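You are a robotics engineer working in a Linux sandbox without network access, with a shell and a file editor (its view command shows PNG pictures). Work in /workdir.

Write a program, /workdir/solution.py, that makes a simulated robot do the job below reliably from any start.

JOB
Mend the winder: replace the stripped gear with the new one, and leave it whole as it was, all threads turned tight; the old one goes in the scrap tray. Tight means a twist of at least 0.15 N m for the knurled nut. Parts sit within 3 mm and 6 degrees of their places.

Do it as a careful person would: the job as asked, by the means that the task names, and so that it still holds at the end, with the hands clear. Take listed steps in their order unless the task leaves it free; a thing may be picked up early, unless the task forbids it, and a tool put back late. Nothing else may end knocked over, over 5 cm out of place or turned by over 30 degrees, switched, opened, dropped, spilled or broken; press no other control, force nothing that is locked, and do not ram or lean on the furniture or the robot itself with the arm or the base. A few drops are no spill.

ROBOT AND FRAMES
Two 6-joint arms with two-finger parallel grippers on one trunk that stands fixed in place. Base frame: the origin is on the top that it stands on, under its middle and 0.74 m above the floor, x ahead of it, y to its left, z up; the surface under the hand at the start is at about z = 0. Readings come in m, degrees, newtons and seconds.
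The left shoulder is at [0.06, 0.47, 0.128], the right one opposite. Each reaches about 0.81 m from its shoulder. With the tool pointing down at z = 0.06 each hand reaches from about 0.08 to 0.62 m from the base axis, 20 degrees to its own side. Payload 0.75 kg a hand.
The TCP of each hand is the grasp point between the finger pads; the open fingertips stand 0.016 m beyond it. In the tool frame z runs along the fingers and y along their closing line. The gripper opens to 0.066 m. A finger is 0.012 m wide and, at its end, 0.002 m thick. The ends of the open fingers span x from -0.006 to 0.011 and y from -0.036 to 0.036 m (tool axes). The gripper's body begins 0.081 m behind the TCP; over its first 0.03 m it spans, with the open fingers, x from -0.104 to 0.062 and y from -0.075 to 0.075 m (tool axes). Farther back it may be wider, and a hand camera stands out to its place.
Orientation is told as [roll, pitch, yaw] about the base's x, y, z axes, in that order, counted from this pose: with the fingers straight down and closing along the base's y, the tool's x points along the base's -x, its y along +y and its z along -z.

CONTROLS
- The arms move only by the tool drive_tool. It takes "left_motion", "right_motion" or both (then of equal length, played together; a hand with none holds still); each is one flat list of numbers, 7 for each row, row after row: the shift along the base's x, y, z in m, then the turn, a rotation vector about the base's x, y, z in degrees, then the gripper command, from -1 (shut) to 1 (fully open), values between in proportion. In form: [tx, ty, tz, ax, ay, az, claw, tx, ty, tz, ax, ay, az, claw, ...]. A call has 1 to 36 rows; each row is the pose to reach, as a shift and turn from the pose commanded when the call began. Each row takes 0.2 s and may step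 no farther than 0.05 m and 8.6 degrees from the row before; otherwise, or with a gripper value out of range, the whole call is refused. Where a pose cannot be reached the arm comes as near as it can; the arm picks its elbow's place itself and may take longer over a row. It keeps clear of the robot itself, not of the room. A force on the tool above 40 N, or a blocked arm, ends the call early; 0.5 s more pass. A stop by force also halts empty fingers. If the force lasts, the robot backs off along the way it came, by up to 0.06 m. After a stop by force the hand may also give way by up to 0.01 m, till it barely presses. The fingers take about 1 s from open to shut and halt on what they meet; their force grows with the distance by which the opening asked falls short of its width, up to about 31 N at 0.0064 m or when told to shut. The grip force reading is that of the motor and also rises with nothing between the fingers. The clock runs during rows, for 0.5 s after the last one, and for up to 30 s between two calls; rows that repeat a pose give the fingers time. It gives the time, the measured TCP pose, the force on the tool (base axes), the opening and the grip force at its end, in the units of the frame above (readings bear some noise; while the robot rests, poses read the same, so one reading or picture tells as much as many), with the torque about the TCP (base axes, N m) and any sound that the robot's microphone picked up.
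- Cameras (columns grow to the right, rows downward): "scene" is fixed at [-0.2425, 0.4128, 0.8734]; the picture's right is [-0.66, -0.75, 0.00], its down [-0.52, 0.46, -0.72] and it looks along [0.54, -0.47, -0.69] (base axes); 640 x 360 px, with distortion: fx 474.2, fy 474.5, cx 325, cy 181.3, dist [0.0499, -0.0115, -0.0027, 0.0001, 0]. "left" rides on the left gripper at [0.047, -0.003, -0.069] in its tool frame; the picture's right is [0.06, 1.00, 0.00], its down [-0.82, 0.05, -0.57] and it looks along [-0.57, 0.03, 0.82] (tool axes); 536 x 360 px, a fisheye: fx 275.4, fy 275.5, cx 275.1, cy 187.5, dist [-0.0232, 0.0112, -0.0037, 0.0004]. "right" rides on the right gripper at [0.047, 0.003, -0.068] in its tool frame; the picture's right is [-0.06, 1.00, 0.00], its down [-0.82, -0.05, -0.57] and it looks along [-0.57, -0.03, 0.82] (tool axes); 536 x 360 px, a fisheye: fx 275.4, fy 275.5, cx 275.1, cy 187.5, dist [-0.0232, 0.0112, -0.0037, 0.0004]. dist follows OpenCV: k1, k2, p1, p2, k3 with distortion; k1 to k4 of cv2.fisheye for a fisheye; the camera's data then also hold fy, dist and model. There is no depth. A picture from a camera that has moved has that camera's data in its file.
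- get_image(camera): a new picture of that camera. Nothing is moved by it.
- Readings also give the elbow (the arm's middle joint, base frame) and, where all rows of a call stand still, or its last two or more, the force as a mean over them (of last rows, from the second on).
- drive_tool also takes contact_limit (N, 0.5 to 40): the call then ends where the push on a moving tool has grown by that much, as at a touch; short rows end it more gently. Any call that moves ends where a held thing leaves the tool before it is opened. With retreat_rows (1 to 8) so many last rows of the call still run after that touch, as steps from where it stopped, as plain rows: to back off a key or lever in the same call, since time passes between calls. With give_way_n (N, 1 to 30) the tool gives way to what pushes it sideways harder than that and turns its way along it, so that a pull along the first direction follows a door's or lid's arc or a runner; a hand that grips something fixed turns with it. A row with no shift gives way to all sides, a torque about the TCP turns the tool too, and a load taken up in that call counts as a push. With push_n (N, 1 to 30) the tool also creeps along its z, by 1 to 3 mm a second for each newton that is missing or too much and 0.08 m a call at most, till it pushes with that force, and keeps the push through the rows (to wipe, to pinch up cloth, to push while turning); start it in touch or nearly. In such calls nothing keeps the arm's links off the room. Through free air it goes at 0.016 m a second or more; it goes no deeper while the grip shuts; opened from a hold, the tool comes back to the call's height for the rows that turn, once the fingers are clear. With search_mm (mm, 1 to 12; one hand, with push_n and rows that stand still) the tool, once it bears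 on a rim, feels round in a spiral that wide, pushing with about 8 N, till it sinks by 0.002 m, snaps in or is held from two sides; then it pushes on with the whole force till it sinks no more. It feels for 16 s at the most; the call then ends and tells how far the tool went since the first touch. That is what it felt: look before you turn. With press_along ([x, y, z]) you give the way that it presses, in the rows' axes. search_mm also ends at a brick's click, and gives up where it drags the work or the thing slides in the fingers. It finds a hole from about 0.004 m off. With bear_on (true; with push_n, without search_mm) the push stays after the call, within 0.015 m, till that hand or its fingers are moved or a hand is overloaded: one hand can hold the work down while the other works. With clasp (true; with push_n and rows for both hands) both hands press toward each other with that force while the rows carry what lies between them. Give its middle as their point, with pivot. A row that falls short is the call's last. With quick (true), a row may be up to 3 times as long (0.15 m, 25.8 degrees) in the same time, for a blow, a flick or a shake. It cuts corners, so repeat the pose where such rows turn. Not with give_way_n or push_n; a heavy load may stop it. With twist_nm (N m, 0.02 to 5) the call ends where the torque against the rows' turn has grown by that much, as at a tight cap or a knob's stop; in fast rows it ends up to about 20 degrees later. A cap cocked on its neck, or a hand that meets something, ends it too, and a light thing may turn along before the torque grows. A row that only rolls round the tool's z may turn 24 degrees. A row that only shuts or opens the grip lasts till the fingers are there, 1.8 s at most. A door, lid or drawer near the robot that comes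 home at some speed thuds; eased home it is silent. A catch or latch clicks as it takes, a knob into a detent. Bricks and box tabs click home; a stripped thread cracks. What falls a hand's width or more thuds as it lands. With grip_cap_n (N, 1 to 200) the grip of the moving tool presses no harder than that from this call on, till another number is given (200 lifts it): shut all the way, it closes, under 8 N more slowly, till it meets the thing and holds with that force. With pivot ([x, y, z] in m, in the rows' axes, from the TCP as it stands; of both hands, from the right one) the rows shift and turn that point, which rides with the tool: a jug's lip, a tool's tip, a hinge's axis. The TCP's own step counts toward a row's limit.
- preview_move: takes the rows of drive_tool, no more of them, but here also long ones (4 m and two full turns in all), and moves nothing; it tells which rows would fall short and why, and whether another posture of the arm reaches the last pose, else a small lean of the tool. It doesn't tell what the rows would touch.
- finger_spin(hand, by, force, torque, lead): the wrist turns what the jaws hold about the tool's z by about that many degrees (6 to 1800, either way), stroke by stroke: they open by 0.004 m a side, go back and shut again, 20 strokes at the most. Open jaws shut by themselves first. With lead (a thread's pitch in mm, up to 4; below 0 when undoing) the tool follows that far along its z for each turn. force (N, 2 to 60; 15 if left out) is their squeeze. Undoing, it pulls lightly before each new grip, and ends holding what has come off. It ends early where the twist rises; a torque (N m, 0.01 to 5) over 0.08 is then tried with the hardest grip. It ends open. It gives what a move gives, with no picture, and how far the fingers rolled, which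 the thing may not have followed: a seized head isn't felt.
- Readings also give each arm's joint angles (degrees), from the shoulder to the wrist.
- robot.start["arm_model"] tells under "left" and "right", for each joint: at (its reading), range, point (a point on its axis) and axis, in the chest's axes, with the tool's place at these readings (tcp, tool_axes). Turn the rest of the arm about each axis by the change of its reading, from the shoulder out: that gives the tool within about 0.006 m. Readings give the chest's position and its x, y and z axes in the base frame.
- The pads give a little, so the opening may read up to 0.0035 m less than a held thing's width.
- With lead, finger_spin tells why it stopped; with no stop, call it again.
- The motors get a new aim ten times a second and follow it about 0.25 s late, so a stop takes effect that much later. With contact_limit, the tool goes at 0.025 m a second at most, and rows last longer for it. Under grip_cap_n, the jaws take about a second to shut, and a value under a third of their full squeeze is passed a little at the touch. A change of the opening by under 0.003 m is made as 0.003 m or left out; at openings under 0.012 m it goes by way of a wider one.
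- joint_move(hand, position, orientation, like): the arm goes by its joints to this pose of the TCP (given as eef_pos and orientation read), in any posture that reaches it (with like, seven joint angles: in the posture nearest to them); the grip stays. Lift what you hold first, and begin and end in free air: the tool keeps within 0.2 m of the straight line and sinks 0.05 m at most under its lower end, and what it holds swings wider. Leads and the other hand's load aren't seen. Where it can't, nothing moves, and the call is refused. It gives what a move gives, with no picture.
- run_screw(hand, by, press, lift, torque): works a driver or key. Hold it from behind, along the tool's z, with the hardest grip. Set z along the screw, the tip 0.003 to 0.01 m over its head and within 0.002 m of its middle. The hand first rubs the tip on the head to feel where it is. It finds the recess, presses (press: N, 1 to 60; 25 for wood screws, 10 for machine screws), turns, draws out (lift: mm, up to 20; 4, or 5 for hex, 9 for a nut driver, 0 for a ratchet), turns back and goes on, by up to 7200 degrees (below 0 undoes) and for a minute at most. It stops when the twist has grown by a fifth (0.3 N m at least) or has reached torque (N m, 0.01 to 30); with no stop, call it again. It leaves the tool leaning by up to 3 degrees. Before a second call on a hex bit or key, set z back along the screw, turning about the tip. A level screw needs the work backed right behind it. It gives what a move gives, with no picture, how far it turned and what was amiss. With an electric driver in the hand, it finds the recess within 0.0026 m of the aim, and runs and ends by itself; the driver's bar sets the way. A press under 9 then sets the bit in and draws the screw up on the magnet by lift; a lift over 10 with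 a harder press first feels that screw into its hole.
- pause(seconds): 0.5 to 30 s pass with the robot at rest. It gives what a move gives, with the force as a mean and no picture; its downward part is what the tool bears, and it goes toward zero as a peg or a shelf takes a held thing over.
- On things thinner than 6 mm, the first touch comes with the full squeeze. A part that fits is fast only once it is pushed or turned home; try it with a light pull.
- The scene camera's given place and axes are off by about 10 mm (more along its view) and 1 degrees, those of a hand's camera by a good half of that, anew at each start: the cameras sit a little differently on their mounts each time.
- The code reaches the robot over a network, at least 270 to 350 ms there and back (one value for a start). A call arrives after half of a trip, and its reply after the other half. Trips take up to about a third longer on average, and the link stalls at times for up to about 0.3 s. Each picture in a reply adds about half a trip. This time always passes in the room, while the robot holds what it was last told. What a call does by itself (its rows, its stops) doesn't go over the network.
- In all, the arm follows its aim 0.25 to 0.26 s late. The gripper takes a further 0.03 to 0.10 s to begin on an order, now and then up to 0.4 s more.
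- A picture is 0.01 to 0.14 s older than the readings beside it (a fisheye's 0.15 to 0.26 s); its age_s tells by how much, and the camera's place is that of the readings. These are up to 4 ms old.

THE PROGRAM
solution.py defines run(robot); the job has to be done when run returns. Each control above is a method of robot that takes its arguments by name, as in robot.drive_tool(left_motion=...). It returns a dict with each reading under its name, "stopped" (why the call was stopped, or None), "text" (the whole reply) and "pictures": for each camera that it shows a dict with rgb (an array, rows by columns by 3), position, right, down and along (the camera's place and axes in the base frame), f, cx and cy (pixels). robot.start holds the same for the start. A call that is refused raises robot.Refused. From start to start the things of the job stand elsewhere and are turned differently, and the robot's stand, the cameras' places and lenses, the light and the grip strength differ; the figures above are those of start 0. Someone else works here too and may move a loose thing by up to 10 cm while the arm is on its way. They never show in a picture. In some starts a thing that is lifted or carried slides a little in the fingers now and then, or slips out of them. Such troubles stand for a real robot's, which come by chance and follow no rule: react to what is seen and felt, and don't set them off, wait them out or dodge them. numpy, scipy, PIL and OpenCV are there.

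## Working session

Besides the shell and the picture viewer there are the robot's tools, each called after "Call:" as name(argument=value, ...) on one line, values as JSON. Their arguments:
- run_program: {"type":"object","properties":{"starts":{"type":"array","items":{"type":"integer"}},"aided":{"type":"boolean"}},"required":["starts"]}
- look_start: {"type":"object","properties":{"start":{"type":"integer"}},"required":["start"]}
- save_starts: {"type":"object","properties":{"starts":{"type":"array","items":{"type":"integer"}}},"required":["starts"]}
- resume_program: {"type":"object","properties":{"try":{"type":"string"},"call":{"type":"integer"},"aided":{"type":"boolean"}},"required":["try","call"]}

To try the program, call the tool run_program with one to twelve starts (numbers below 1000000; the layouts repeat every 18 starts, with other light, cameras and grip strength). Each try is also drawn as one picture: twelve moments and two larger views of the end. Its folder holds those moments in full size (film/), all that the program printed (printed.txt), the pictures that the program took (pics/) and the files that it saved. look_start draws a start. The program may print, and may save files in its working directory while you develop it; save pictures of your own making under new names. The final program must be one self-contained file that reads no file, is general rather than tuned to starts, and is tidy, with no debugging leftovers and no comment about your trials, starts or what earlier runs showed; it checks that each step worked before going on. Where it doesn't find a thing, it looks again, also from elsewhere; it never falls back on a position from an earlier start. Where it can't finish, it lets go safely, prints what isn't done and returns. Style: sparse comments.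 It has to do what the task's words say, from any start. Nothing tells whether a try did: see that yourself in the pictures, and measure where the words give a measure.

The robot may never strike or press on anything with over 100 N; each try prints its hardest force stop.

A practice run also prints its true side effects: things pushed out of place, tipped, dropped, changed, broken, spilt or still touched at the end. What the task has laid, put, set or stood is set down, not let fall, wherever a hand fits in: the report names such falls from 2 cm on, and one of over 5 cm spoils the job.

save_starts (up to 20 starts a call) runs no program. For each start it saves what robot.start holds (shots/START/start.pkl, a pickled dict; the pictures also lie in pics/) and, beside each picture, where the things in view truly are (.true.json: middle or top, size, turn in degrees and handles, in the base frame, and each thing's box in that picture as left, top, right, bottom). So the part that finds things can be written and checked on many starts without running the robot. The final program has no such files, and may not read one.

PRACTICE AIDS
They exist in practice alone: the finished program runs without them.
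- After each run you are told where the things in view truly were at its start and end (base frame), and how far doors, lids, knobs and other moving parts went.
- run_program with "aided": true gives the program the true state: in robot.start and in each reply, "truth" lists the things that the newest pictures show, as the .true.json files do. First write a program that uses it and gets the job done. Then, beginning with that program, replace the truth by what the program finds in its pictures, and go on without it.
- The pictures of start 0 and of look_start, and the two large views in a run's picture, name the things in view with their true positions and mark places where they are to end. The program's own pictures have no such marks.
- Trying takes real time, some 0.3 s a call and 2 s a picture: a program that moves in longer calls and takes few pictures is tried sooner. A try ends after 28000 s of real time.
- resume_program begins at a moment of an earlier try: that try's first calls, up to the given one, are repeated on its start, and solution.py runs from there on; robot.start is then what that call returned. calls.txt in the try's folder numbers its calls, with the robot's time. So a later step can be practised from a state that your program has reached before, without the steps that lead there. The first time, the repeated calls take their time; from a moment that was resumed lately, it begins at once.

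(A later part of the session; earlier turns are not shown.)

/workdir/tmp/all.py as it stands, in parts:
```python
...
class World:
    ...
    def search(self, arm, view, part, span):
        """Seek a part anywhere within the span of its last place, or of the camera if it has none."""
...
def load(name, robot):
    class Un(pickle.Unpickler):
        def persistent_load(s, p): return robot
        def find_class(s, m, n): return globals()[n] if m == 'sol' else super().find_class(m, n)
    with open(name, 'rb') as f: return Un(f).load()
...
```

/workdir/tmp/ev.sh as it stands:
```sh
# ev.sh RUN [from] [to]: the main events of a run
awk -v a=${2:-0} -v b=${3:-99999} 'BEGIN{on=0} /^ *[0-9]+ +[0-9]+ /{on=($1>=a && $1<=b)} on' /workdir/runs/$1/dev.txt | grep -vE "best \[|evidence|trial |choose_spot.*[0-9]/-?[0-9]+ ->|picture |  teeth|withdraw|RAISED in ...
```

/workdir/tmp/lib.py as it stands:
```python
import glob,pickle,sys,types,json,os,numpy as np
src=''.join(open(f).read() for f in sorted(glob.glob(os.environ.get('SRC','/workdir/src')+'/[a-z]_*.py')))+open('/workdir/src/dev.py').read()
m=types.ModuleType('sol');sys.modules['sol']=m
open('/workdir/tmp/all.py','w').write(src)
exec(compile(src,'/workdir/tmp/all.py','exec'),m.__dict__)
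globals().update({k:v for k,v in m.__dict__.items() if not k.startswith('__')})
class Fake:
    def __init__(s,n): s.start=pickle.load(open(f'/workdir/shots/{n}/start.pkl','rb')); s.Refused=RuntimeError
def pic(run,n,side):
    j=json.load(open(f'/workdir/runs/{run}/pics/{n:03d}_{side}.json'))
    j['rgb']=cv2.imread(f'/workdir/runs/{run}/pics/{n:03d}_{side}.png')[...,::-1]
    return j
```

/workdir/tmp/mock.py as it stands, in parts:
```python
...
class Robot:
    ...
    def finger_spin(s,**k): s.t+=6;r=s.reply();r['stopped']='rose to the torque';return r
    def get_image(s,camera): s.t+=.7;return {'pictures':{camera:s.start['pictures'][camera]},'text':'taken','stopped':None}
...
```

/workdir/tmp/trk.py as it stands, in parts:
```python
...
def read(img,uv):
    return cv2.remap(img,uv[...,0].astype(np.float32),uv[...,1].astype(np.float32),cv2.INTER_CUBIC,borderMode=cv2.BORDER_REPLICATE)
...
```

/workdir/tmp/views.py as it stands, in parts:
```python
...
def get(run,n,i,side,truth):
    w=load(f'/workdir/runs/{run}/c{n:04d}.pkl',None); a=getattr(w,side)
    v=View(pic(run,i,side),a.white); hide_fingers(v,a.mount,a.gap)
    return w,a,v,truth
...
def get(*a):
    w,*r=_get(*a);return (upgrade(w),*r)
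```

```bash
cd /workdir; sh tmp/ev.sh 022_start85 225 262 200 | cut -c1-210 | head -90
```

```text
 225 478 align [186.5 30.3 83.3]/76 0.001 True -> 0.003314 miss [0.6 -0.6 0.5]
 226 478 look crank nut winder 0.82 crank nut 0.95
 crank nut: true [-105.8 31.1 71. ] yaw -21 tilt 179 | err [-0.2 1.4 0. ] yaw 111.1 tilt 0.8
 226 478 align [186.5 30.4 83.2]/76 0.001 True -> 0.0004867 miss [0.4 -0.2 0.4]
 227 481 lower right [186.5 30.4 74.7]/76 0.07667 -> False hand [186.6 31.3 81.3]/76 lean 1.6 j7 -2 Fz 12.1 gap 24.2
 229 482 look crank nut winder 0.85 crank nut 0.95
 crank nut: true [-105.8 31.1 71. ] yaw -21 tilt 179 | err [0.3 1.4 0.4] yaw 111.0 tilt 0.8
 229 482 align [186.4 30.3 83.1]/76 0.001 True -> 0.0005706 miss [0.4 0.4 0. ]
 230 484 lower right [186.4 30.3 74.6]/76 0.07689 -> False hand [187.4 29.7 79.2]/76 lean 1.6 j7 -2 Fz 10.1 gap 24.2
 232 486 look crank nut winder 0.85 crank nut 0.95
 crank nut: true [-103.9 32.3 70. ] yaw -21 tilt 180 | err [0. 0.7 0.3] yaw 111.0 tilt 0.9
 232 486 align [186.9 29. 83.1]/76 0.001 True -> 0.001027 miss [-0. 0.9 1.1]
 233 488 lower right [186.9 29. 74.6]/76 0.07712 -> True hand [187.6 28.3 74.2]/76 lean 0.9 j7 -2 Fz 1.1 gap 24.2
 236 493 lower right [186.9 29. 72.6]/76 0.06762 6 6 -> False hand [187.5 28.9 68.4]/76 lean 1.3 j7 -3 Fz 7.9 gap 24.2
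 238 494 look crank nut winder 0.79 crank nut 0.96
 crank nut: true [-104.9 32.2 56. ] yaw -22 tilt 179 | err [0.2 1.3 0.7] yaw 112.1 tilt 0.6
 238 494 tighten right crank nut
 240 497 look crank nut winder 0.83 crank nut 0.78
 crank nut: true [-104.9 32.2 56. ] yaw -22 tilt 180 | err [-0.5 0.3 0.9] yaw 22.0 tilt 0.0
 241 500 align [187.1 28.2 71.7]/-127 -> 0.002455 miss [-1.6 0.5 0.3]
 241 500 set_round right crank nut -> 0.001013 out 7
 244 509 look crank nut winder 0.85 crank nut 0.89
 crank nut: true [-104.9 32.2 56. ] yaw 21 tilt 180 | err [-0.3 0.6 0.7] yaw -21.0 tilt 0.0
 244 509 align [186.6 27.3 71.5]/-126 -> 0.001188 miss [1. -0.6 -0.4]
 244 509 set_round right crank nut -> 0.0007763 out 6
 247 518 look crank nut winder 0.86 crank nut 0.92
 crank nut: true [-105. 33.2 56. ] yaw 57 tilt 180 | err [-0.1 -0. 0.6] yaw -57.0 tilt 0.0
 247 518 align [186.3 27. 71.5]/-127 -> 0.0009453 miss [-0.6 0. -1.4]
 247 518 set_round right crank nut -> 0.000699 out 5
 250 528 look crank nut winder 0.87 crank nut 0.91
 crank nut: true [-106. 33.1 56. ] yaw 98 tilt 180 | err [0.3 0.2 0.2] yaw -98.0 tilt 0.0
 250 528 align [186.1 27. 71.2]/-127 -> 0.001436 miss [-1. 0.3 -2. ]
 250 528 set_round right crank nut -> 0.0002752 out 4
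 253 538 look crank nut winder 0.84 crank nut 0.89
 crank nut: true [-106. 33.1 56. ] yaw 137 tilt 180 | err [0.2 0.2 0. ] yaw -137.0 tilt 0.0
 254 540 align [186.1 27. 71.1]/-126 -> 0.001503 miss [0.1 0.1 1.3]
 254 540 set_round right crank nut -> 0.0001416 out 3
 257 549 look crank nut winder 0.86 crank nut 0.92
 crank nut: true [-105. 33.2 56. ] yaw 177 tilt 180 | err [-0.2 -0.1 0.3] yaw -177.0 tilt 0.0
 257 549 align [186.2 26.8 71.3]/-127 -> 0.001191 miss [-0.7 0.9 0.7]
 257 549 set_round right crank nut -> 0.00041 out 2
 260 558 look crank nut winder 0.86 crank nut 0.87
 crank nut: true [-105. 33.2 56. ] yaw -142 tilt 180 | err [-0.1 0. 0.4] yaw 142.0 tilt 0.0
 260 558 align [186. 26.9 71.4]/-127 -> 0.0002331 miss [-0.2 -0.1 -0.1]
 260 558 set_round right crank nut -> 0.0005237 out 1
 261 601 !! finger_spin {'hand': 'right', 'by': 720, 'force': 20, 'torque': 0.24, 'lead': 1} ['fingers rolled: 720.0', 'strokes: 5'] 
 261 601 spin 0.24 -> False hand [186.1 27.3 71.2]/56 lean 0.3 j7 18 Fz -0.1 gap 38.5
```

```bash
cd /workdir; cat tmp/ev.sh tmp/drop.py tmp/scene1.py tmp/spins.py tmp/turns.py tmp/mockall.sh; ls tmp/*.py | tr '\n' ' '
```

```text
# ev.sh RUN [from] [to]: the main events of a run
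awk -v a=${2:-0} -v b=${3:-99999} 'BEGIN{on=0} /^ *[0-9]+ +[0-9]+ /{on=($1>=a && $1<=b)} on' /workdir/runs/$1/dev.txt | grep -vE "best \[|evidence|trial |choose_spot.*[0-9]/-?[0-9]+ ->|picture |  teeth|withdraw|RAISED in (take|park|put_on|find|discard|free_hands|survey)|search [lr]" | sed -E 's/ +/ /g; s/-> None //; s/\[ /[/g; s/look (left|right)( [a-z ]+)? -> \[[a-z ,]*\]/look\2/; s/the force on the tool changed by.*/contact/' | cut -c1-${4:-150}
def inject(job, part, share, tilt, times=1):
    """dev only: lets the part go on its next way"""
    travel, left = job.travel, [times]
    def dropping(arm, goal, opening=None):
        if job.held(arm) is part and left[0]:
            left[0] -= 1
            way = arm.between(arm.hand, goal, 0.01); H = way[int(share * (len(way) - 1))]
            H = raised(H, max(0, arm.hand[2, 3] - H[2, 3]))
            if share: travel(arm, H)
            if tilt:
                b = arm.bearing(arm.hand[:3, 3])
                arm.move(nudged(arm.hand, np.r_[0, 0, 0.01, np.sin(b) * tilt * DEG, -np.cos(b) * tilt * DEG, 0]), pace=.02)
            say('DROP', part.name, brief(job.where(part)))
            arm.jaws(arm.gap + 0.03); arm.move(arm.within_reach(raised(arm.hand, 0.0 if part is not job.cone else 0.03)), free=False); arm.jaws(0)
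            raise Setback('the held thing left the tool')
        return travel(arm, goal, opening)
    job.__dict__['travel'] = dropping
Job.__getstate__ = lambda s: {k: v for k, v in s.__dict__.items() if k != 'travel'}
PLAN = {18: ('cone', .8, 0), 19: ('cone', .8, 35), 20: ('cone', .3, 0), 21: ('cone', 0, 0),
        22: ('crank', .8, 0), 23: ('crank', .8, 35), 24: ('crank', .3, 0), 26: ('crank', 0, 0),
        27: ('new', .9, 0), 29: ('new', .9, 40), 30: ('new', .5, 25), 31: ('new', .2, 40)}
def SCENE(job, steps):
    name, share, tilt = PLAN[start_number(job.robot)]
    part = getattr(job, name); inject(job, part, share, tilt)
    if name == 'cone': return [steps[k] for k in (0, 1, 12, 13)]
    if name == 'crank': return [steps[k] for k in (0, 1, 2, 11, 13)]
    def move_new():
        if job.new.parent is None and not job.new.fallen and job.__dict__.get('moved'): return True
        job.moved = True
        job.shift(job.new, None, job.park)
    return [steps[0], ('move the new gear', move_new), steps[13]]
from views import *
import re
for run in sorted(r for r in os.listdir('/workdir/runs') if r[:3] in sys.argv[1:]):
    if not os.path.exists(f'/workdir/runs/{run}/log.pkl'): continue
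    log=load(f'/workdir/runs/{run}/log.pkl',None)
    for i,(n,name,k,r) in enumerate(log):
        if name=='finger_spin':
            s=k['hand'];p=next(x[3] for x in log[i-1::-1] if s+'_eef_pos' in x[3]);A,B=read_pose(p,s),read_pose(r,s)
            sh=np.array([.06,.47*(1 if s=='left' else -1)]);u=unit(A[:2,3]-sh);d=(B-A)[:3,3]/MM
            print(run[:3],run[9:],n,s[0],'R%.0f'%(norm(A[:2,3]-sh)/MM),'rad %.0f tan %.0f z %.0f'%(d[:2]@u,d[1]*u[0]-d[0]*u[1],d[2]),'lean',lean_of(A)[:2]/DEG,lean_of(B)[:2]/DEG,'j7 %.0f %.0f'%(p[s+'_joint angles'][6],r[s+'_joint angles'][6]),'gap %.0f'%(r[s+'_finger_gap']/MM),*re.findall(r'(?:rolled|strokes): (\S+)',r['text']),'%.0fs'%(r['clock']-p['clock']),(r['stopped'] or '')[:int(os.environ.get('W',38))])
import re,sys,os
for run in sorted(r for r in os.listdir('/workdir/runs') if r[:3] in sys.argv[1:]):
    txt=open(f'/workdir/runs/{run}/dev.txt').read()
    for nm in('crank nut','cone nut'):
        m=re.search(rf'===== \d+ fit the {nm}(.*?)(===== |$)',txt,re.S)
        if not m or 'tighten' not in m[1]: continue
        t=m[1];i=t.rfind('put_on ',0,t.rfind('  tighten'));j=t.find('tighten',t.find(' put_on ') if 0 else 0)
        first=[x.start() for x in re.finditer(r'^ *\d+ +\d+ +tighten',t,re.M)][0]
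        pre=re.findall(nm+r': true \[(.*?)\] yaw (-?\d+)',t[:first])[-1]
        ev=re.findall(nm+r': true \[(.*?)\] yaw (-?\d+)|rolled: (\S+?)\'',t[first:])
        y=int(pre[1]);out=[];tot=0;exp=0;n=0
        for p,yy,r in ev:
            if r: exp=float(r);out.append('S%.0f'%exp);continue
            d=(y-int(yy)-(exp or 200)+200)%360+(exp or 200)-200
            if not exp and d>352: d-=360
            if abs(d)>3 or exp: out.append('%d'%d)
            tot+=d;y=int(yy);exp=0
        print(run[:3],run[9:],nm[:5],'z',pre[0].split()[-1],'total %d'%tot,' '.join(out))
cd /workdir; ./mk.sh pass
ls tmp/state | xargs -P2 -I{} sh -c 'python tmp/mock.py {} 2>&1 | tail -3 | tr "\n" " " | cut -c1-200; echo' | grep .
for n in $(ls tmp/state); do grep -c LIMIT tmp/mock/$n/dev.txt | grep -v '^0'; echo -n "$n: "; grep -h "choose_grip" tmp/mock/$n/dev.txt | sed -E 's/.*choose_grip ([a-z ]+) (None|\[).*-> \[([a-z])[a-z]+,.*,(True|False)\] lean ([0-9]+).*/\3\5\4/' | sed 's/0True//; s/True//; s/0False/-/' | tr '\n' ',' ; tail -1 tmp/mock/$n/dev.txt; done
tmp/all.py tmp/bare.py tmp/bund.py tmp/calls.py tmp/cfg.py tmp/cmp.py tmp/colstat.py tmp/covlow.py tmp/covr.py tmp/covreg.py tmp/covtilt.py tmp/covtilt2.py tmp/covtop.py tmp/covvis.py tmp/crop.py tmp/dl.py tmp/drop.py tmp/ed.py tmp/fing.py tmp/fm.py tmp/fm2.py tmp/fr.py tmp/fr2.py tmp/fr3.py tmp/fr4.py tmp/fr5.py tmp/fr6.py tmp/geo1.py tmp/geo2.py tmp/gy.py tmp/jl.py tmp/k.py tmp/kin.py tmp/lay.py tmp/lib.py tmp/lifts.py tmp/ls.py tmp/mock.py tmp/mockmap.py tmp/mont.py tmp/mv.py tmp/nutlow.py tmp/nutpics.py tmp/oldw.py tmp/one.py tmp/osc.py tmp/probe.py tmp/probe_show.py tmp/probe_show2.py tmp/refind.py tmp/reg.py tmp/replay.py tmp/room.py tmp/scene1.py tmp/seg.py tmp/sid.py tmp/sid2.py tmp/spins.py tmp/t.py tmp/t1.py tmp/t2.py tmp/t3.py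 tmp/t4.py tmp/t5.py tmp/trk.py tmp/turns.py tmp/views.py tmp/walk.py tmp/wm.py tmp/x.py tmp/x2.py tmp/zerr.py 
```

```bash
cd /workdir; export PYTHONPATH=$PYTHONPATH:tmp; cat > tmp/nutz.py <<'E'
import re,sys,os,numpy as np
rows=[]
for run in sorted(r for r in os.listdir('/workdir/runs') if r[:3] in sys.argv[1:]):
    if not os.path.exists(f'/workdir/runs/{run}/dev.txt'): continue
    txt=open(f'/workdir/runs/{run}/dev.txt').read()
    for nm in('crank nut','cone nut'):
        m=re.search(rf'===== \d+ fit the {nm}(.*?)(===== |$)',txt,re.S)
        if not m or 'tighten' not in m[1]: continue
        t=m[1]
        first=[x.start() for x in re.finditer(r'^ *\d+ +\d+ +tighten',t,re.M)][0]
        pre=re.findall(nm+r': true \[(.*?)\] yaw (-?\d+).*?err \[(.*?)\]',t[:first])[-1]
        g=re.search(r'set_round.*?-> (\S+)',t[first:])
        z=float(pre[0].split()[-1])-55.9;rows.append((z,z+float(pre[2].split()[-1]),float(g[1])*1000 if g else np.nan,run,nm))
rows.sort(key=lambda r:r[1])
for r in rows[:8]+rows[-4:]:print('true %.1f est %.1f gauge %.1f %s %s'%r)
print(len(rows),np.percentile([r[1] for r in rows],[5,50,95]),np.nanpercentile([r[2] for r in rows],[0,1,5,50,95]))
E
python tmp/nutz.py 016 017 018 019 020 022; python tmp/spins.py 022; python tmp/turns.py 022
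```

```text
true 0.1 est 0.8 gauge 1.0 022_start85 crank nut
true 6.1 est 4.0 gauge 5.8 017_start43 cone nut
true 6.1 est 4.7 gauge 5.3 017_start41 cone nut
true 6.1 est 4.8 gauge 6.5 017_start39 crank nut
true 6.1 est 4.8 gauge 5.8 018_start47 cone nut
true 6.1 est 4.8 gauge 6.6 020_start75 crank nut
true 6.1 est 4.9 gauge 5.9 017_start40 cone nut
true 6.1 est 5.2 gauge 7.1 017_start40 crank nut
true 9.1 est 9.3 gauge 5.4 018_start61 crank nut
true 6.1 est 9.5 gauge 9.1 019_start54 cone nut
true 6.1 est 9.5 gauge 6.6 019_start68 cone nut
true 6.1 est 9.6 gauge 7.1 019_start56 cone nut
105 [4.82 6.3  8.88] [1.013  4.8692 5.241  6.208  7.5818]
022 100 262 r R557 rad 3 tan 0 z 7 lean [ 2.2 -3.4] [ 2.  -3.1] j7 -160 -31 gap 0 310.0 2 37s the grip shut on nothing
022 100 274 r R552 rad 13 tan -9 z 5 lean [ 2.5 -3.5] [ 2.8 -3.8] j7 -160 21 gap 0 151.0 2 23s the grip shut on nothing
022 100 286 r R543 rad 3 tan -10 z 0 lean [ 2.1 -2.2] [ 2.7 -3.4] j7 -160 -111 gap 39 49.0 2 16s the twist at the wrist rose to the tor
022 100 328 r R353 rad -4 tan -2 z -2 lean [ 2.5 -3.6] [ 2.4 -3.5] j7 -160 -26 gap 39 491.0 5 45s the twist at the wrist rose to the tor
022 104 257 l R548 rad -3 tan -2 z -6 lean [-2.   4.1] [-1.4  4.4] j7 160 24 gap 59 311.0 4 35s the twist at the wrist rose to the tor
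022 104 302 r R365 rad -8 tan 4 z -4 lean [-1.1  2.2] [-1.5  2.3] j7 -160 29 gap 39 329.0 4 31s the twist at the wrist rose to the tor
022 115 286 l R559 rad 6 tan 13 z -5 lean [-0.8  2.3] [-1.3  1.7] j7 160 -138 gap 0 399.0 3 34s the grip shut on nothing
022 115 296 l R552 rad 1 tan -0 z -2 lean [-1.5  2.7] [-2.   2.6] j7 160 134 gap 40 37.0 2 15s the twist at the wrist rose to the tor
022 133 276 l R545 rad -8 tan 23 z -18 lean [-0.3  2.4] [1.1 2.8] j7 160 -72 gap 0 360.0 3 40s the grip shut on nothing
022 133 287 l R554 rad 1 tan 26 z -9 lean [-1.1  1.9] [0.9 1. ] j7 160 76 gap 0 104.0 3 30s the grip shut on nothing
022 133 307 l R543 rad -1 tan 0 z 0 lean [-1.2  2.2] [-0.8  2.2] j7 160 150 gap 38 0.0 2 12s the twist at the wrist rose to the tor
022 133 353 r R415 rad -3 tan -1 z -3 lean [-1.4  0.8] [-1.8  1.2] j7 -160 -25 gap 38 311.0 4 28s the twist at the wrist rose to the tor
022 151 301 l R557 rad -2 tan 19 z -5 lean [-1.4  2.3] [0.3 2.2] j7 160 -69 gap 0 386.0 3 34s the grip shut on nothing
022 151 313 l R560 rad -11 tan -10 z -4 lean [-1.5  1.4] [-0.   2.2] j7 160 40 gap 0 79.0 3 27s the grip shut on nothing
022 151 325 l R564 rad -11 tan -4 z -7 lean [-0.5  2.3] [0.6 2.7] j7 160 -165 gap 0 258.0 3 32s the grip shut on nothing
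022 151 337 l R575 rad -3 tan 4 z -4 lean [-0.8  2.5] [0.5 2.1] j7 160 125 gap 38 0.0 2 13s the twist at the wrist rose to the tor
022 151 381 r R407 rad 1 tan -1 z -2 lean [-1.8  0.5] [-2.6  0.8] j7 -160 -13 gap 39 311.0 5 37s the twist at the wrist rose to the tor
022 169 300 l R561 rad 5 tan 9 z -3 lean [-0.8  2.7] [-1.4  2.3] j7 160 -152 gap 0 355.0 3 34s the grip shut on nothing
022 169 312 l R550 rad 0 tan 3 z 1 lean [-1.4  2.4] [-1.2  2.1] j7 159 137 gap 40 38.0 2 14s the twist at the wrist rose to the tor
022 169 357 r R406 rad 2 tan -4 z -2 lean [-1.9  1.1] [-1.7  1.1] j7 -159 -95 gap 40 546.0 6 52s the twist at the wrist rose to the tor
022 84 281 r R545 rad -2 tan 11 z -0 lean [0.4 1.1] [0.6 1.9] j7 -160 102 gap 66 261.0 3 39s it turns too hard, or the strokes slip
022 84 293 r R541 rad 1 tan -1 z -0 lean [1.6 0.4] [ 1.8 -0.1] j7 -160 -131 gap 40 43.0 2 15s the twist at the wrist rose to the tor
022 84 336 r R408 rad -4 tan -3 z -3 lean [0.8 0.5] [-0.1  0.5] j7 -160 -25 gap 40 311.0 4 29s the twist at the wrist rose to the tor
022 85 261 r R505 rad 0 tan 0 z -0 lean [-2.5 -1.2] [-2.6 -1.7] j7 -160 18 gap 38 720.0 5 42s 
022 85 273 r R506 rad -4 tan 2 z -0 lean [-1.6 -2.3] [-2.2 -2.4] j7 -160 18 gap 38 720.0 5 42s 
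022 85 283 r R504 rad 1 tan -1 z 2 lean [-2.5 -2. ] [-2.5 -2.5] j7 -160 18 gap 38 720.0 5 42s 
022 85 294 r R504 rad 2 tan -1 z 2 lean [-2.9 -1.7] [-2.3 -1.9] j7 -160 17 gap 38 720.0 5 43s 
022 85 308 r R505 rad -0 tan -1 z -1 lean [-2.6 -1. ] [-2.4 -1.2] j7 -160 18 gap 38 720.0 5 42s 
022 85 318 r R505 rad -2 tan 0 z -4 lean [-2.5 -2.1] [-2.4 -2. ] j7 -159 18 gap 38 720.0 5 43s 
022 85 333 l R464 rad -0 tan -1 z -1 lean [-1.2  2.1] [-1.2  2.2] j7 160 -18 gap 38 720.0 5 42s 
022 85 343 l R465 rad 1 tan 0 z 0 lean [-1.1  2.2] [-1.5  2. ] j7 160 -18 gap 38 720.0 5 42s 
022 85 354 l R465 rad -3 tan 1 z -2 lean [-1.1  2. ] [-0.8  2.4] j7 160 -19 gap 38 720.0 5 42s 
022 85 365 l R464 rad 1 tan -2 z -0 lean [-1.4  2.1] [-1.9  1.9] j7 160 -18 gap 38 720.0 5 43s 
022 85 376 l R464 rad 1 tan -0 z 1 lean [-1.  2.] [-1.2  1.9] j7 160 -19 gap 38 720.0 5 42s 
022 85 388 l R465 rad -2 tan -0 z -0 lean [-2.5  1.9] [-2.5  1.8] j7 160 -18 gap 38 720.0 5 42s 
022 86 267 l R532 rad 2 tan -3 z 1 lean [-2.1  3.9] [-2.2  4.5] j7 159 -38 gap 66 376.0 5 63s the twist at the wrist rose to the tor
022 86 310 r R363 rad 2 tan -1 z -5 lean [-1.1  2.4] [-1.  2.] j7 -160 13 gap 59 336.0 5 43s the twist at the wrist rose to the tor
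022 87 259 r R529 rad -9 tan 14 z -6 lean [1.5 2.4] [1.4 3.2] j7 -160 55 gap 58 323.0 5 46s the twist at the wrist rose to the tor
022 87 303 r R382 rad -7 tan -3 z -2 lean [0.5 2.5] [-0.7  2.2] j7 -160 -16 gap 39 316.0 4 30s the twist at the wrist rose to the tor
022 88 270 r R553 rad 2 tan -4 z -5 lean [0.5 0.5] [0.4 0.4] j7 -160 13 gap 66 316.0 4 64s the twist at the wrist rose to the tor
022 88 316 r R383 rad 1 tan -0 z -5 lean [ 0.1 -0.2] [-0.2 -0.1] j7 -160 14 gap 59 331.0 5 43s the twist at the wrist rose to the tor
022 89 265 l R453 rad 2 tan 0 z -3 lean [-1.4  2.4] [-2.5  3.4] j7 160 28 gap 40 371.0 4 30s the twist at the wrist rose to the tor
022 89 307 r R485 rad -2 tan -2 z -3 lean [-0.4  2.4] [-0.4  2. ] j7 -160 -16 gap 39 351.0 5 40s the twist at the wrist rose to the tor
022 100 crank z 62. total 2184 319 320 319 319 320 319 S310 263 S151 2 S49 3
022 100 cone  z 62. total 2538 320 315 321 319 318 321 S491 623
022 104 crank z 62. total 2185 319 319 321 319 317 320 S311 270
022 104 cone  z 62. total 2178 321 319 315 321 318 319 S329 265
022 115 crank z 63. total 2196 320 314 321 319 318 320 S399 285 S37 0
022 133 crank z 62. total 2199 320 319 318 322 320 316 S360 283 S104 1 S0
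022 133 cone  z 62. total 2199 318 320 319 320 320 319 S311 283
022 151 crank z 62. total 2561 320 319 320 319 318 321 S386 283 S79 0 S258 360 S0
022 151 cone  z 62. total 2180 320 320 317 322 320 316 S311 265
022 169 crank z 62. total 2193 319 318 320 320 319 321 S355 271 S38 5
022 169 cone  z 62. total 2555 319 320 319 319 319 320 S546 639
022 84 crank z 62. total 2179 320 320 316 321 320 314 S261 268 S43 0
022 84 cone  z 62. total 2177 319 318 321 316 321 319 S311 263
022 85 crank z 56. total 10551 317 324 319 321 320 319 S720 712 S720 721 S720 717 S720 721 S720 721 S720 724 S720 716 S720 720 S720 720 S720 719 S720 719 S720 721
022 86 crank z 63. total 2219 321 317 320 318 320 320 S376 303
022 86 cone  z 62. total 2198 318 317 321 318 319 320 S336 285
022 87 crank z 62. total 2199 316 322 318 320 319 318 S323 286
022 87 cone  z 62. total 2178 318 320 320 318 320 320 S316 262
022 88 crank z 62. total 2185 320 315 320 318 318 321 S316 273
022 88 cone  z 63. total 2198 318 318 321 318 319 319 S331 285
022 89 crank z 62. total 2181 321 317 320 320 315 321 S371 267
022 89 cone  z 62. total 2181 322 320 316 322 319 316 S351 266
```

```bash
cd /workdir; export PYTHONPATH=$PYTHONPATH:tmp; cat tmp/walk.py; python tmp/walk.py 022 | cut -c1-200; sh tmp/ev.sh 022_start133 272 312 220
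```

```text
from lib import *
rows=[]
for run in sorted(r for r in os.listdir('/workdir/runs') if r[:3] in sys.argv[1:]):
    log=load(f'runs/{run}/log.pkl',None);last={}
    for n,name,k,r in log:
        if name=='get_image':continue
        s=k.get('hand') or ('left' if 'left_motion' in k else 'right')
        p=np.array(r[s+'_eef_pos'])
        if name=='drive_tool' and s in last:
            m=np.array(k[s+'_motion']).reshape(-1,7)
            if np.abs(m[:,:3]).max()<0.0025 and np.abs(m[:,5]).max()>250:
                sh=np.array([.06,.47*(1 if s=='left' else -1)]);u=unit(last[s][:2]-sh);d=(p-last[s])/MM
                kind='twist' if 'twist_nm' in k else 'undo' if m[:,6].min()<-.9 else 'back'
                rows.append((kind,norm(last[s][:2]-sh)/MM,d[:2]@u,d[1]*u[0]-d[0]*u[1],d[2],run,n))
        last[s]=p
for kind in('undo','twist','back'):
    for lo,hi in((0,400),(400,480),(480,520),(520,560),(560,700)):
        a=np.array([r[2:5] for r in rows if r[0]==kind and lo<=r[1]<hi])
        if len(a):print(kind,lo,len(a),'rms',np.sqrt((a**2).mean(0)),'max',np.abs(a).max(0))
for r in rows:
    if np.hypot(r[2],r[3])>7:print(r[0],np.array(r[1:5]),r[5],r[6])
undo 0 48 rms [0.7 0.6 0.6] max [1.7 1.9 1. ]
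undo 400 48 rms [1.2 0.8 0.8] max [3.  2.4 1.6]
undo 480 16 rms [1.2 0.8 1. ] max [2.5 1.4 2.3]
undo 520 57 rms [0.9 0.8 1.3] max [2.6 1.7 3.3]
undo 560 23 rms [0.9 1.  2.3] max [1.9 3.2 4.9]
twist 0 30 rms [0.4 0.6 0.6] max [0.9 1.3 1.1]
twist 400 30 rms [0.7 0.6 0.6] max [1.5 1.8 1.1]
twist 480 12 rms [0.5 1.1 0.4] max [1.1 2.3 0.7]
twist 520 49 rms [0.8 0.8 0.8] max [1.9 1.8 2.3]
twist 560 11 rms [0.7 0.6 0.8] max [1.2 0.9 1.4]
back 0 30 rms [0.9 0.6 0.4] max [1.8 1.6 1.3]
back 400 34 rms [0.7 0.5 0.6] max [1.4 1.2 1.3]
back 480 16 rms [0.8 0.7 1. ] max [1.4 1.6 2.9]
back 520 57 rms [1.  0.5 1.7] max [3.7 1.1 3.9]
back 560 13 rms [1.  0.6 2.7] max [2.3 1.2 5.7]
 272 578 look crank nut winder 0.85 crank nut 0.92
 crank nut: true [-105.6 32.3 58. ] yaw 166 tilt 0 | err [-0.1 0.6 -1.3] yaw -166.0 tilt 0.0
 272 578 align [402.7 41.5 71.5]/107 -> 0.0006854 miss [0.1 0.6 -0.5]
 272 578 set_round left crank nut -> 0.000764 out 2
 275 587 look crank nut winder 0.87 crank nut 0.90
 crank nut: true [-105.6 32.3 57. ] yaw -150 tilt 0 | err [-0.2 0.5 -1.3] yaw 150.0 tilt 0.0
 275 587 align [402.6 41.6 71. ]/107 -> 0.0008479 miss [-0.2 0.8 -0.3]
 275 587 set_round left crank nut -> -0.0001918 out 1
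 276 627 !! finger_spin {'hand': 'left', 'by': 720, 'force': 20, 'torque': 0.24, 'lead': 1} ['fingers rolled: 360.0', 'strokes: 3', 'stopped: the grip shut on nothing'] the grip shut on nothing
 276 627 spin 0.24 -> False hand [416.3 61.2 53.2]/-123 lean 2.7 j7 72 Fz 0.4 gap 0.0
 278 630 jaws 0.0414 hand [415.4 62.4 78.9]/-123 lean 2.8 j7 72 Fz -0.2 gap 41.3
 279 630 look crank nut winder 0.90 crank nut 0.89
 crank nut: true [-106. 32.1 56. ] yaw -73 tilt 0 | err [0.4 1.1 0. ] yaw 73.0 tilt 0.0
 279 630 choose_spot left crank nut [0. 0. 20.]/-98 -> [0.1286,[410. 125. 0.]/-180] tilt 0
 279 630 choose_grip crank nut None -> [left,,[0. 0. 20.]/-98,False] lean 0
 280 635 travel left [407.8 35.7 96.9]/149 0.0414 hand [408.8 37. 95.7]/149 lean 0.4 j7 158 Fz -0.1 gap 41.3
 281 635 look crank nut winder 0.90 crank nut 0.94
 crank nut: true [-106. 32.1 56. ] yaw -73 tilt 0 | err [0.9 1.1 -0.2] yaw 73.0 tilt 0.0
 283 638 look crank nut winder 0.71 crank nut 0.84 (6)
 crank nut: true [-106. 32.1 56. ] yaw -73 tilt 0 | err [1.1 1.2 0.6] yaw 73.0 tilt 0.0
 283 638 align [408. 34.3 69.7]/149 -> 0.001262 miss [-0.6 0.9 1.3]
 283 638 tighten left crank nut
 285 644 look crank nut winder 0.86 crank nut 0.87
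 crank nut: true [-106. 32.1 56. ] yaw -73 tilt 0 | err [0.3 0.6 -0.9] yaw 73.0 tilt 0.0
 286 646 align [408.9 35.1 71. ]/107 -> 0.002911 miss [0.3 0.4 -0.5]
 286 646 set_round left crank nut -> -0.0008058 out 1
 287 676 !! finger_spin {'hand': 'left', 'by': 720, 'force': 20, 'torque': 0.22, 'lead': 1} ['fingers rolled: 104.0', 'strokes: 3', 'stopped: the grip shut on nothing'] the grip shut on nothing
 287 676 spin 0.22 -> False hand [429.8 50.5 62.4]/24 lean 2.6 j7 -76 Fz 0.5 gap 0.0
 289 680 jaws 0.0414 hand [426.1 48.8 93.7]/24 lean 2.5 j7 -75 Fz -0.7 gap 41.6
 290 680 look crank nut winder 0.37 crank nut 0.06 cover 0.36 (6)
 crank nut: true [-105.6 32.9 56. ] yaw -74 tilt 0 | err [-0.4 0.1 -0.9] yaw 74.0 tilt 0.0
 290 680 -> False abs err [8. -0.6] yaw -3.7 true [328. -48.] -110
 290 680 RAISED in tighten the winder is not where it should be
 290 680 free_hands 
 292 684 jaws 0.0416 hand [424.5 47.7 96.9]/24 lean 2.5 j7 -76 Fz -1.0 gap 41.6
 293 686 find winder
 294 690 travel left [300. 446.4 280. ]/0 0.066 hand [297.2 442.7 280.2]/-0 lean 0.4 j7 -8 Fz 0.8 gap 65.5
 295 693 travel right [329.5 -61.7 220. ]/57 0.066 hand [328.3 -63.8 222. ]/57 lean 0.1 j7 -0 Fz -1.9 gap 66.1
 296 693 look winder 0.93
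 winder: abs err [9.4 -0.8] yaw -1.1 true [328. -48.] -110
 296 693 look winder 0.93
 winder: abs err [10. -0.5] yaw -1.1 true [328. -48.] -110
 296 693 -> True abs err [10. -0.5] yaw -1.1 true [328. -48.] -110
 296 693 choose_spot left crank nut [0. 0. 20.]/-85 -> [0.1294,[410. 140. 0.]/-90] tilt 0
 296 693 choose_grip crank nut None -> [left,,[0. 0. 20.]/-85,False] lean 0
 297 699 travel right [300. -446.6 280. ]/0 0.066 hand [298.6 -447.1 279.7]/0 lean 0.1 j7 5 Fz -0.9 gap 66.1
 299 707 travel left [407.3 38.3 97.4]/164 0.0414 hand [408. 39.5 96.6]/164 lean 0.2 j7 143 Fz -1.2 gap 41.6
 300 707 look crank nut winder 0.88 crank nut 0.98
 crank nut: true [-105.6 32.9 56. ] yaw -74 tilt 0 | err [0.5 0.8 0.6] yaw 74.0 tilt 0.0
 302 710 look crank nut winder 0.78 crank nut 0.71
 crank nut: true [-105.6 32.9 56. ] yaw -74 tilt 0 | err [0.7 0.9 1.3] yaw 74.0 tilt 0.0
 303 712 align [401.7 41.6 70.4]/165 -> 0.001943 miss [-0.6 0.4 1. ]
 303 712 tighten left crank nut
 305 716 look crank nut winder 0.88 crank nut 0.91
 crank nut: true [-105.6 32.9 56. ] yaw -74 tilt 0 | err [-0. -0. -0.6] yaw 74.0 tilt 0.0
 306 718 align [402.1 42.8 71. ]/107 -> 0.002137 miss [-0.1 0.5 0.1]
 306 718 set_round left crank nut -> -0.0005126 out 1
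 307 731 !! finger_spin {'hand': 'left', 'by': 720, 'force': 20, 'torque': 0.21, 'lead': 1} ['fingers rolled: 0.0', 'strokes: 2', 'stopped: the twist at the wrist rose to the torque asked for'] the twist at the wrist ros
 307 731 spin 0.21 -> True hand [401.5 43.3 70.9]/97 lean 0.6 j7 -150 Fz 0.2 gap 38.5
 309 734 jaws 0.0414 hand [400.9 44.1 103.8]/97 lean 0.6 j7 -150 Fz -0.8 gap 41.6
 310 734 look crank nut winder 0.88 crank nut 1.00
 crank nut: true [-105.6 32.9 56. ] yaw -74 tilt 0 | err [-0.1 -0.2 -0.9] yaw 74.0 tilt 0.0
 310 734 ===== 11 fit the cone nut
 310 734 take cone nut [275.5 -104.7 49. ]/-111
 310 734 choose_grip cone nut [275.5 -104.7 49. ]/-111 -> [right,,[0. 0. 20.]/-152,True] lean 0
 312 741 travel left [300. 446.4 280. ]/0 0.066 hand [298.3 448. 275.8]/0 lean 0.8 j7 -7 Fz -1.1 gap 65.5
```

```bash
cd /workdir; export PYTHONPATH=$PYTHONPATH:tmp; ls runs/022_start133 | grep -v -E '^(s|c)[0-9]{4}\.' | tr '\n' ' '; echo; python - <<'E'
from lib import *
log=load('runs/022_start133/log.pkl',None)
for n,name,k,r in log:
    if name=='finger_spin': print(n,k); print(r['text'][:900]); print([t for t in (r.get('truth') or []) if 'nut' in t['name']][:1])
E
python tmp/spins.py 018 019 020 | awk '{print $1,$2,$4,$5,$7,$9,$11,$0}' | grep -v "rose to the" | cut -c1-40 | head -40; python tmp/spins.py 018 019 020 | wc -l
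```

```text
calls.txt dev.txt film film.png log.pkl moves.pkl pics printed.txt solution.py step00.pkl step01.pkl step02.pkl step03.pkl step04.pkl step05.pkl step06.pkl step07.pkl step08.pkl step09.pkl step10.pkl step11.pkl step12.pkl step13.pkl step14.pkl step15.pkl 
276 {'hand': 'left', 'by': 720, 'force': 20, 'torque': 0.24, 'lead': 1}
clock: 626.7
left_eef_pos: [0.4084, 0.0599, 0.0555]
left_orientation: [-3.0, -0.5, -120.7]
left_wrist_force: [-0.1, 0.5, 0.7]
left_mean force: [-0.52, 0.39, 0.37]
left_ft_torque: [-0.04, 0.03, -0.02]
left_finger_gap: 0.0
left_grasp_force: 17.0
left_joint angles: [49.1, 44.0, 0.0, 55.1, 1.4, 83.6, -71.8]
left_elbow: [0.2242, 0.2801, 0.302]
right_eef_pos: [0.2916, -0.4501, 0.2814]
right_orientation: [-0.4, 1.1, -0.5]
right_wrist_force: [0.6, 0.2, 0.3]
right_mean force: [-0.09, -0.15, 0.01]
right_ft_torque: [-0.01, -0.01, 0.04]
right_finger_gap: 0.0661
right_grasp_force: 0.0
right_joint angles: [5.1, -22.3, 0.0, 102.2, -0.3, 101.4, 5.6]
right_elbow: [0.0009, -0.475, 0.428]
chest position: [0.0001, -0.0001, 0.128]
chest axes: [[1.0, 0.0, 0.0], [0.0, 1.0, 0.0], [0.0, 0.0, 1.0]]
fingers rolled: 360.0
strokes: 3
stopped: the grip shut on nothing
[{'name': 'knurled nut', 'centre': [0.404, 0.033, 0.056], 'size': [0.026, 0.026, 0.014], 'yaw': 174.0, 'tilt': 0, 'foot_top_z': [0.049, 0.063]}]
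287 {'hand': 'left', 'by': 720, 'force': 20, 'torque': 0.22, 'lead': 1}
clock: 676.4
left_eef_pos: [0.4223, 0.0495, 0.0641]
left_orientation: [1.2, 0.5, 26.5]
left_wrist_force: [1.8, -1.6, 0.2]
left_mean force: [1.97, -1.61, 0.47]
left_ft_torque: [0.02, -0.01, -0.04]
left_finger_gap: 0.0
left_grasp_force: 25.8
left_joint angles: [49.2, 47.2, 0.0, 47.4, 0.2, 86.6, 75.6]
left_elbow: [0.2298, 0.2728, 0.2879]
right_eef_pos: [0.2916, -0.4501, 0.2813]
right_orientation: [-0.4, 1.1, -0.5]
right_wrist_force: [-0.6, -0.4, -0.2]
right_mean force: [0.15, -0.2, -0.06]
right_ft_torque: [0.02, -0.04, -0.02]
right_finger_gap: 0.0661
right_grasp_force: 0.0
right_joint angles: [5.2, -22.3, 0.0, 102.2, -0.3, 101.4, 5.6]
right_elbow: [0.0009, -0.475, 0.428]
chest position: [0.0001, -0.0001, 0.128]
chest axes: [[1.0, 0.0, 0.0], [0.0, 1.0, 0.0], [0.0, 0.0, 1.0]]
fingers rolled: 104.0
strokes: 3
stopped: the grip shut on nothing
[{'name': 'knurled nut', 'centre': [0.395, 0.04, 0.056], 'size': [0.026, 0.026, 0.014], 'yaw': 176.0, 'tilt': 0, 'foot_top_z': [0.049, 0.063]}]
307 {'hand': 'left', 'by': 720, 'force': 20, 'torque': 0.21, 'lead': 1}
clock: 730.7
left_eef_pos: [0.3922, 0.0417, 0.0731]
left_orientation: [2.3, 0.4, 99.4]
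left_wrist_force: [-0.3, 0.4, -0.5]
left_mean force: [0.04, -0.21, 0.24]
left_ft_torque: [-0.02, -0.01, 0.01]
left_finger_gap: 0.0385
left_grasp_force: 0.1
left_joint angles: [51.4, 42.6, 0.0, 54.3, 2.2, 83.9, 150.4]
left_elbow: [0.214, 0.277, 0.3091]
right_eef_pos: [0.2909, -0.4465, 0.279]
right_orientation: [0.6, 1.6, 0.2]
right_wrist_force: [-0.2, -0.1, -0.3]
right_mean force: [-0.27, 0.0, -0.22]
right_ft_torque: [-0.07, 0.03, 0.02]
right_finger_gap: 0.0661
right_grasp_force: 0.1
right_joint angles: [5.1, -22.2, 0.0, 102.5, 0.8, 101.2, 5.0]
right_elbow: [0.002, -0.4749, 0.4279]
chest position: [0.0001, -0.0001, 0.128]
chest axes: [[1.0, 0.0, 0.0], [0.0, 1.0, 0.0], [0.0, 0.0, 1.0]]
fingers rolled: 0.0
strokes: 2
stopped: the twist at the wrist rose to the torque asked for
[{'name': 'knurled nut', 'centre': [0.395, 0.04, 0.056], 'size': [0.026, 0.026, 0.014], 'yaw': 176.0, 'tilt': 0, 'foot_top_z': [0.049, 0.063]}]
353 {'hand': 'right', 'by': 720, 'force': 20, 'torque': 0.24, 'lead': 1}
clock: 859.0
left_eef_pos: [0.2924, 0.4397, 0.2736]
left_orientation: [-2.2, 0.2, 1.4]
left_wrist_force: [-0.6, -0.4, -0.3]
left_mean force: [-0.09, 0.07, -0.26]
left_ft_torque: [-0.02, 0.0, -0.02]
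left_finger_gap: 0.0655
left_grasp_force: 0.0
left_joint angles: [5.5, -23.0, 0.0, 104.2, 2.2, 98.7, 7.2]
left_elbow: [-0.0022, 0.476, 0.4269]
right_eef_pos: [0.2736, -0.117, 0.0711]
right_orientation: [1.0, 1.9, 84.1]
right_wrist_force: [0.4, 0.1, 0.4]
right_mean force: [0.04, 0.28, -0.3]
right_ft_torque: [-0.03, 0.04, -0.02]
right_finger_gap: 0.0381
right_grasp_force: 0.1
right_joint angles: [58.8, 17.6, 0.0, 97.1, 0.1, 67.5, -25.4]
right_elbow: [0.1362, -0.3438, 0.396]
chest position: [0.0001, -0.0001, 0.128]
chest axes: [[1.0, 0.0, 0.0], [0.0, 1.0, 0.0], [0.0, 0.0, 1.0]]
fingers rolled: 311.0
strokes: 4
stopped: the twist at the wrist rose to the torque asked for
[{'name': 'knurled nut', 'centre': [0.394, 0.038, 0.056], 'size': [0.026, 0.026, 0.014], 'yaw': 176.0, 'tilt': 0, 'foot_top_z': [0.049, 0.063]}]
018 44 r R328 -8 16 -4 018 44 294 r R328
018 44 r R330 -5 -17 -3 018 44 311 r R33
018 52 r R553 3 11 -5 018 52 275 r R553 
018 52 r R544 -10 1 -6 018 52 295 r R544
018 52 r R553 1 -20 -4 018 52 314 r R553
018 71 l R455 -20 6 -12 018 71 331 l R45
018 71 l R462 -8 -17 -3 018 71 349 l R46
018 82 r R558 1 16 -5 018 82 266 r R558 
019 70 r R553 -5 14 -6 019 70 265 r R553
020 97 r R583 4 2 -7 020 97 277 r R583 r
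020 97 r R583 0 2 -5 020 97 288 r R583 r
77
```

```bash
cd /workdir; grep -n "finger_spin" runs/022_start89/calls.txt | cut -c1-200; sed -n '305,309p' runs/022_start89/calls.txt | cut -c1-160
cat > solution.py <<'E'
def run(robot):
    def nuts(r):
        t = r.get('truth') or []
        return [(x['name'][:7], x['centre'], x.get('yaw')) for x in t if x['name'] in ('knurled nut', 'yarn winder') and 'yaw' in x]
    print(nuts(robot.get_image(camera='right')))
    for torque in (0.04, 0.08, 0.11, 0.14, 0.17, 0.20, 0.24, 0.28):
        r = robot.finger_spin(hand='right', by=720, force=20, torque=torque, lead=1)
        print(torque, r['text'].split('\n')[-3:], nuts(robot.get_image(camera='right')))
E
```

```text
265:265 604.3 s finger_spin
307:307 739.9 s finger_spin
305 699.7 s drive_tool
306 700.1 s get_image
307 739.9 s finger_spin
308 741.8 s drive_tool
309 742.9 s drive_tool
```

Call:
resume_program(try="022_start89", call=306, aided=true)

```text
start 89: the program ran to its end; ended at 784 s after 17 calls; force stops 0; side effects: winder nut1 is still touched; picture: runs/024_start89/film.png
truly, at the start (base frame, m): yarn winder middle [0.327, -0.026, 0.058], turned -32.0 degrees; crank gear middle [0.28, 0.003, 0.048], turned -32.0 degrees; new gear middle [0.26, 0.25, 0.017], turned -88.0 degrees; gear cover middle [0.314, -0.018, 0.055], turned -32.0 degrees; knurled nut middle [0.255, 0.058, 0.056], turned -32.0 degrees; knurled nut middle [0.375, -0.094, 0.056], turned -32.0 degrees; winder crank middle [0.261, 0.015, 0.089], turned -32.0 degrees; winding cone middle [0.362, -0.047, 0.103], turned -32.0 degrees; scrap tray inside top [0.286, -0.246, 0.004], turned -100.0 degrees; scrap tray middle [0.286, -0.246, 0.018], turned -100.0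 degrees; blue spares tray middle [0.26, 0.25, 0.007], turned -88.0 degrees; yellow plug lead middle [0.354, -0.467, 0.002]; yellow plug middle [0.222, -0.453, 0.006], turned -130.0 degrees; teal t-shirt middle [0.619, -0.213, 0.03], its own corners (two of the hem, then the upper outer ends) [[0.627, -0.251, 0.004], [0.572, -0.238, 0.001], [0.615, -0.15, 0.001], [0.685, -0.275, 0.001]], the middle of its top edge [0.661, -0.215, 0.003], 20% lying open; yellow plug middle [0.222, -0.481, 0.006], turned 109.0 degrees; white plug lead middle [0.354, -0.515, 0.002]
truly, at the end (base frame, m): yarn winder middle [0.326, -0.027, 0.058], turned -33.0 degrees; crank gear middle [0.28, 0.003, 0.048], turned -33.0 degrees; spindle gear middle [0.361, -0.048, 0.044], turned -32.0 degrees; new gear middle [0.329, -0.029, 0.031], turned -82.0 degrees; gear cover middle [0.314, -0.017, 0.055], turned -33.0 degrees; knurled nut middle [0.256, 0.058, 0.056], turned -79.0 degrees; knurled nut middle [0.374, -0.096, 0.056], turned -171.0 degrees; winder crank middle [0.399, -0.324, 0.021], turned 74.0 degrees; winding cone middle [0.423, -0.22, 0.047], turned -31.0 degrees; stripped gear middle [0.286, -0.249, 0.017], turned -132.0 degrees; scrap tray inside top [0.286, -0.246, 0.004], turned -100.0 degrees; scrap tray middle [0.286, -0.246, 0.018], turned -100.0 degrees; teal t-shirt middle [0.619, -0.213, 0.03], its own corners (two of the hem, then the upper outer ends) [[0.627, -0.251, 0.004], [0.572, -0.238, 0.001], [0.615, -0.15, 0.001], [0.685, -0.275, 0.001]], the middle of its top edge [0.661, -0.215, 0.003], 20% lying open; blue spares tray middle [0.26, 0.25, 0.007], turned -88.0 degrees; yellow plug lead middle [0.354, -0.467, 0.002]; winder leaflet middle [0.606, 0.221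, 0.133], turned -86.0 degrees
[('yarn wi', [0.326, -0.026, 0.058], -32.0), ('knurled', [0.255, 0.058, 0.056], -79.0), ('knurled', [0.373, -0.095, 0.057], 84.0)]
0.04 ['fingers rolled: 21.0', 'strokes: 2', 'stopped: the twist at the wrist rose to the torque asked for'] [('yarn wi', [0.326, -0.026, 0.058], -32.0), ('knurled', [0.255, 0.058, 0.056], -79.0), ('knurled', [0.373, -0.095, 0.057], 62.0)]
0.08 ['fingers rolled: 215.0', 'strokes: 3', 'stopped: the twist at the wrist rose to the torque asked for'] [('yarn wi', [0.326, -0.026, 0.058], -32.0), ('knurled', [0.255, 0.058, 0.056], -79.0), ('knurled', [0.373, -0.095, 0.056], -157.0)]
0.11 ['fingers rolled: 0.0', 'strokes: 2', 'stopped: the twist at the wrist rose to the torque asked for'] [('yarn wi', [0.326, -0.026, 0.058], -32.0), ('knurled', [0.255, 0.058, 0.056], -79.0), ('knurled', [0.373, -0.095, 0.056], -168.0)]
0.14 ['fingers rolled: 5.0', 'strokes: 2', 'stopped: the twist at the wrist rose to the torque asked for'] [('yarn wi', [0.326, -0.026, 0.058], -33.0), ('knurled', [0.255, 0.058, 0.056], -79.0), ('knurled', [0.373, -0.095, 0.056], -170.0)]
0.17 ['fingers rolled: 18.0', 'strokes: 2', 'stopped: the twist at the wrist rose to the torque asked for'] [('yarn wi', [0.326, -0.027, 0.058], -33.0), ('knurled', [0.256, 0.058, 0.056], -79.0), ('knurled', [0.374, -0.096, 0.056], -171.0)]
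0.2 ['fingers rolled: 0.0', 'strokes: 0', 'stopped: the jaws are shut, and hold nothing'] [('yarn wi', [0.326, -0.027, 0.058], -33.0), ('knurled', [0.256, 0.058, 0.056], -79.0), ('knurled', [0.374, -0.096, 0.056], -171.0)]
0.24 ['fingers rolled: 0.0', 'strokes: 0', 'stopped: the jaws are shut, and hold nothing'] [('yarn wi', [0.326, -0.027, 0.058], -33.0), ('knurled', [0.256, 0.058, 0.056], -79.0), ('knurled', [0.374, -0.096, 0.056], -171.0)]
0.28 ['fingers rolled: 0.0', 'strokes: 0', 'stopped: the jaws are shut, and hold nothing'] [('yarn wi', [0.326, -0.027, 0.058], -33.0), ('knurled', [0.256, 0.058, 0.056], -79.0), ('knurled', [0.374, -0.096, 0.056], -171.0)]
```

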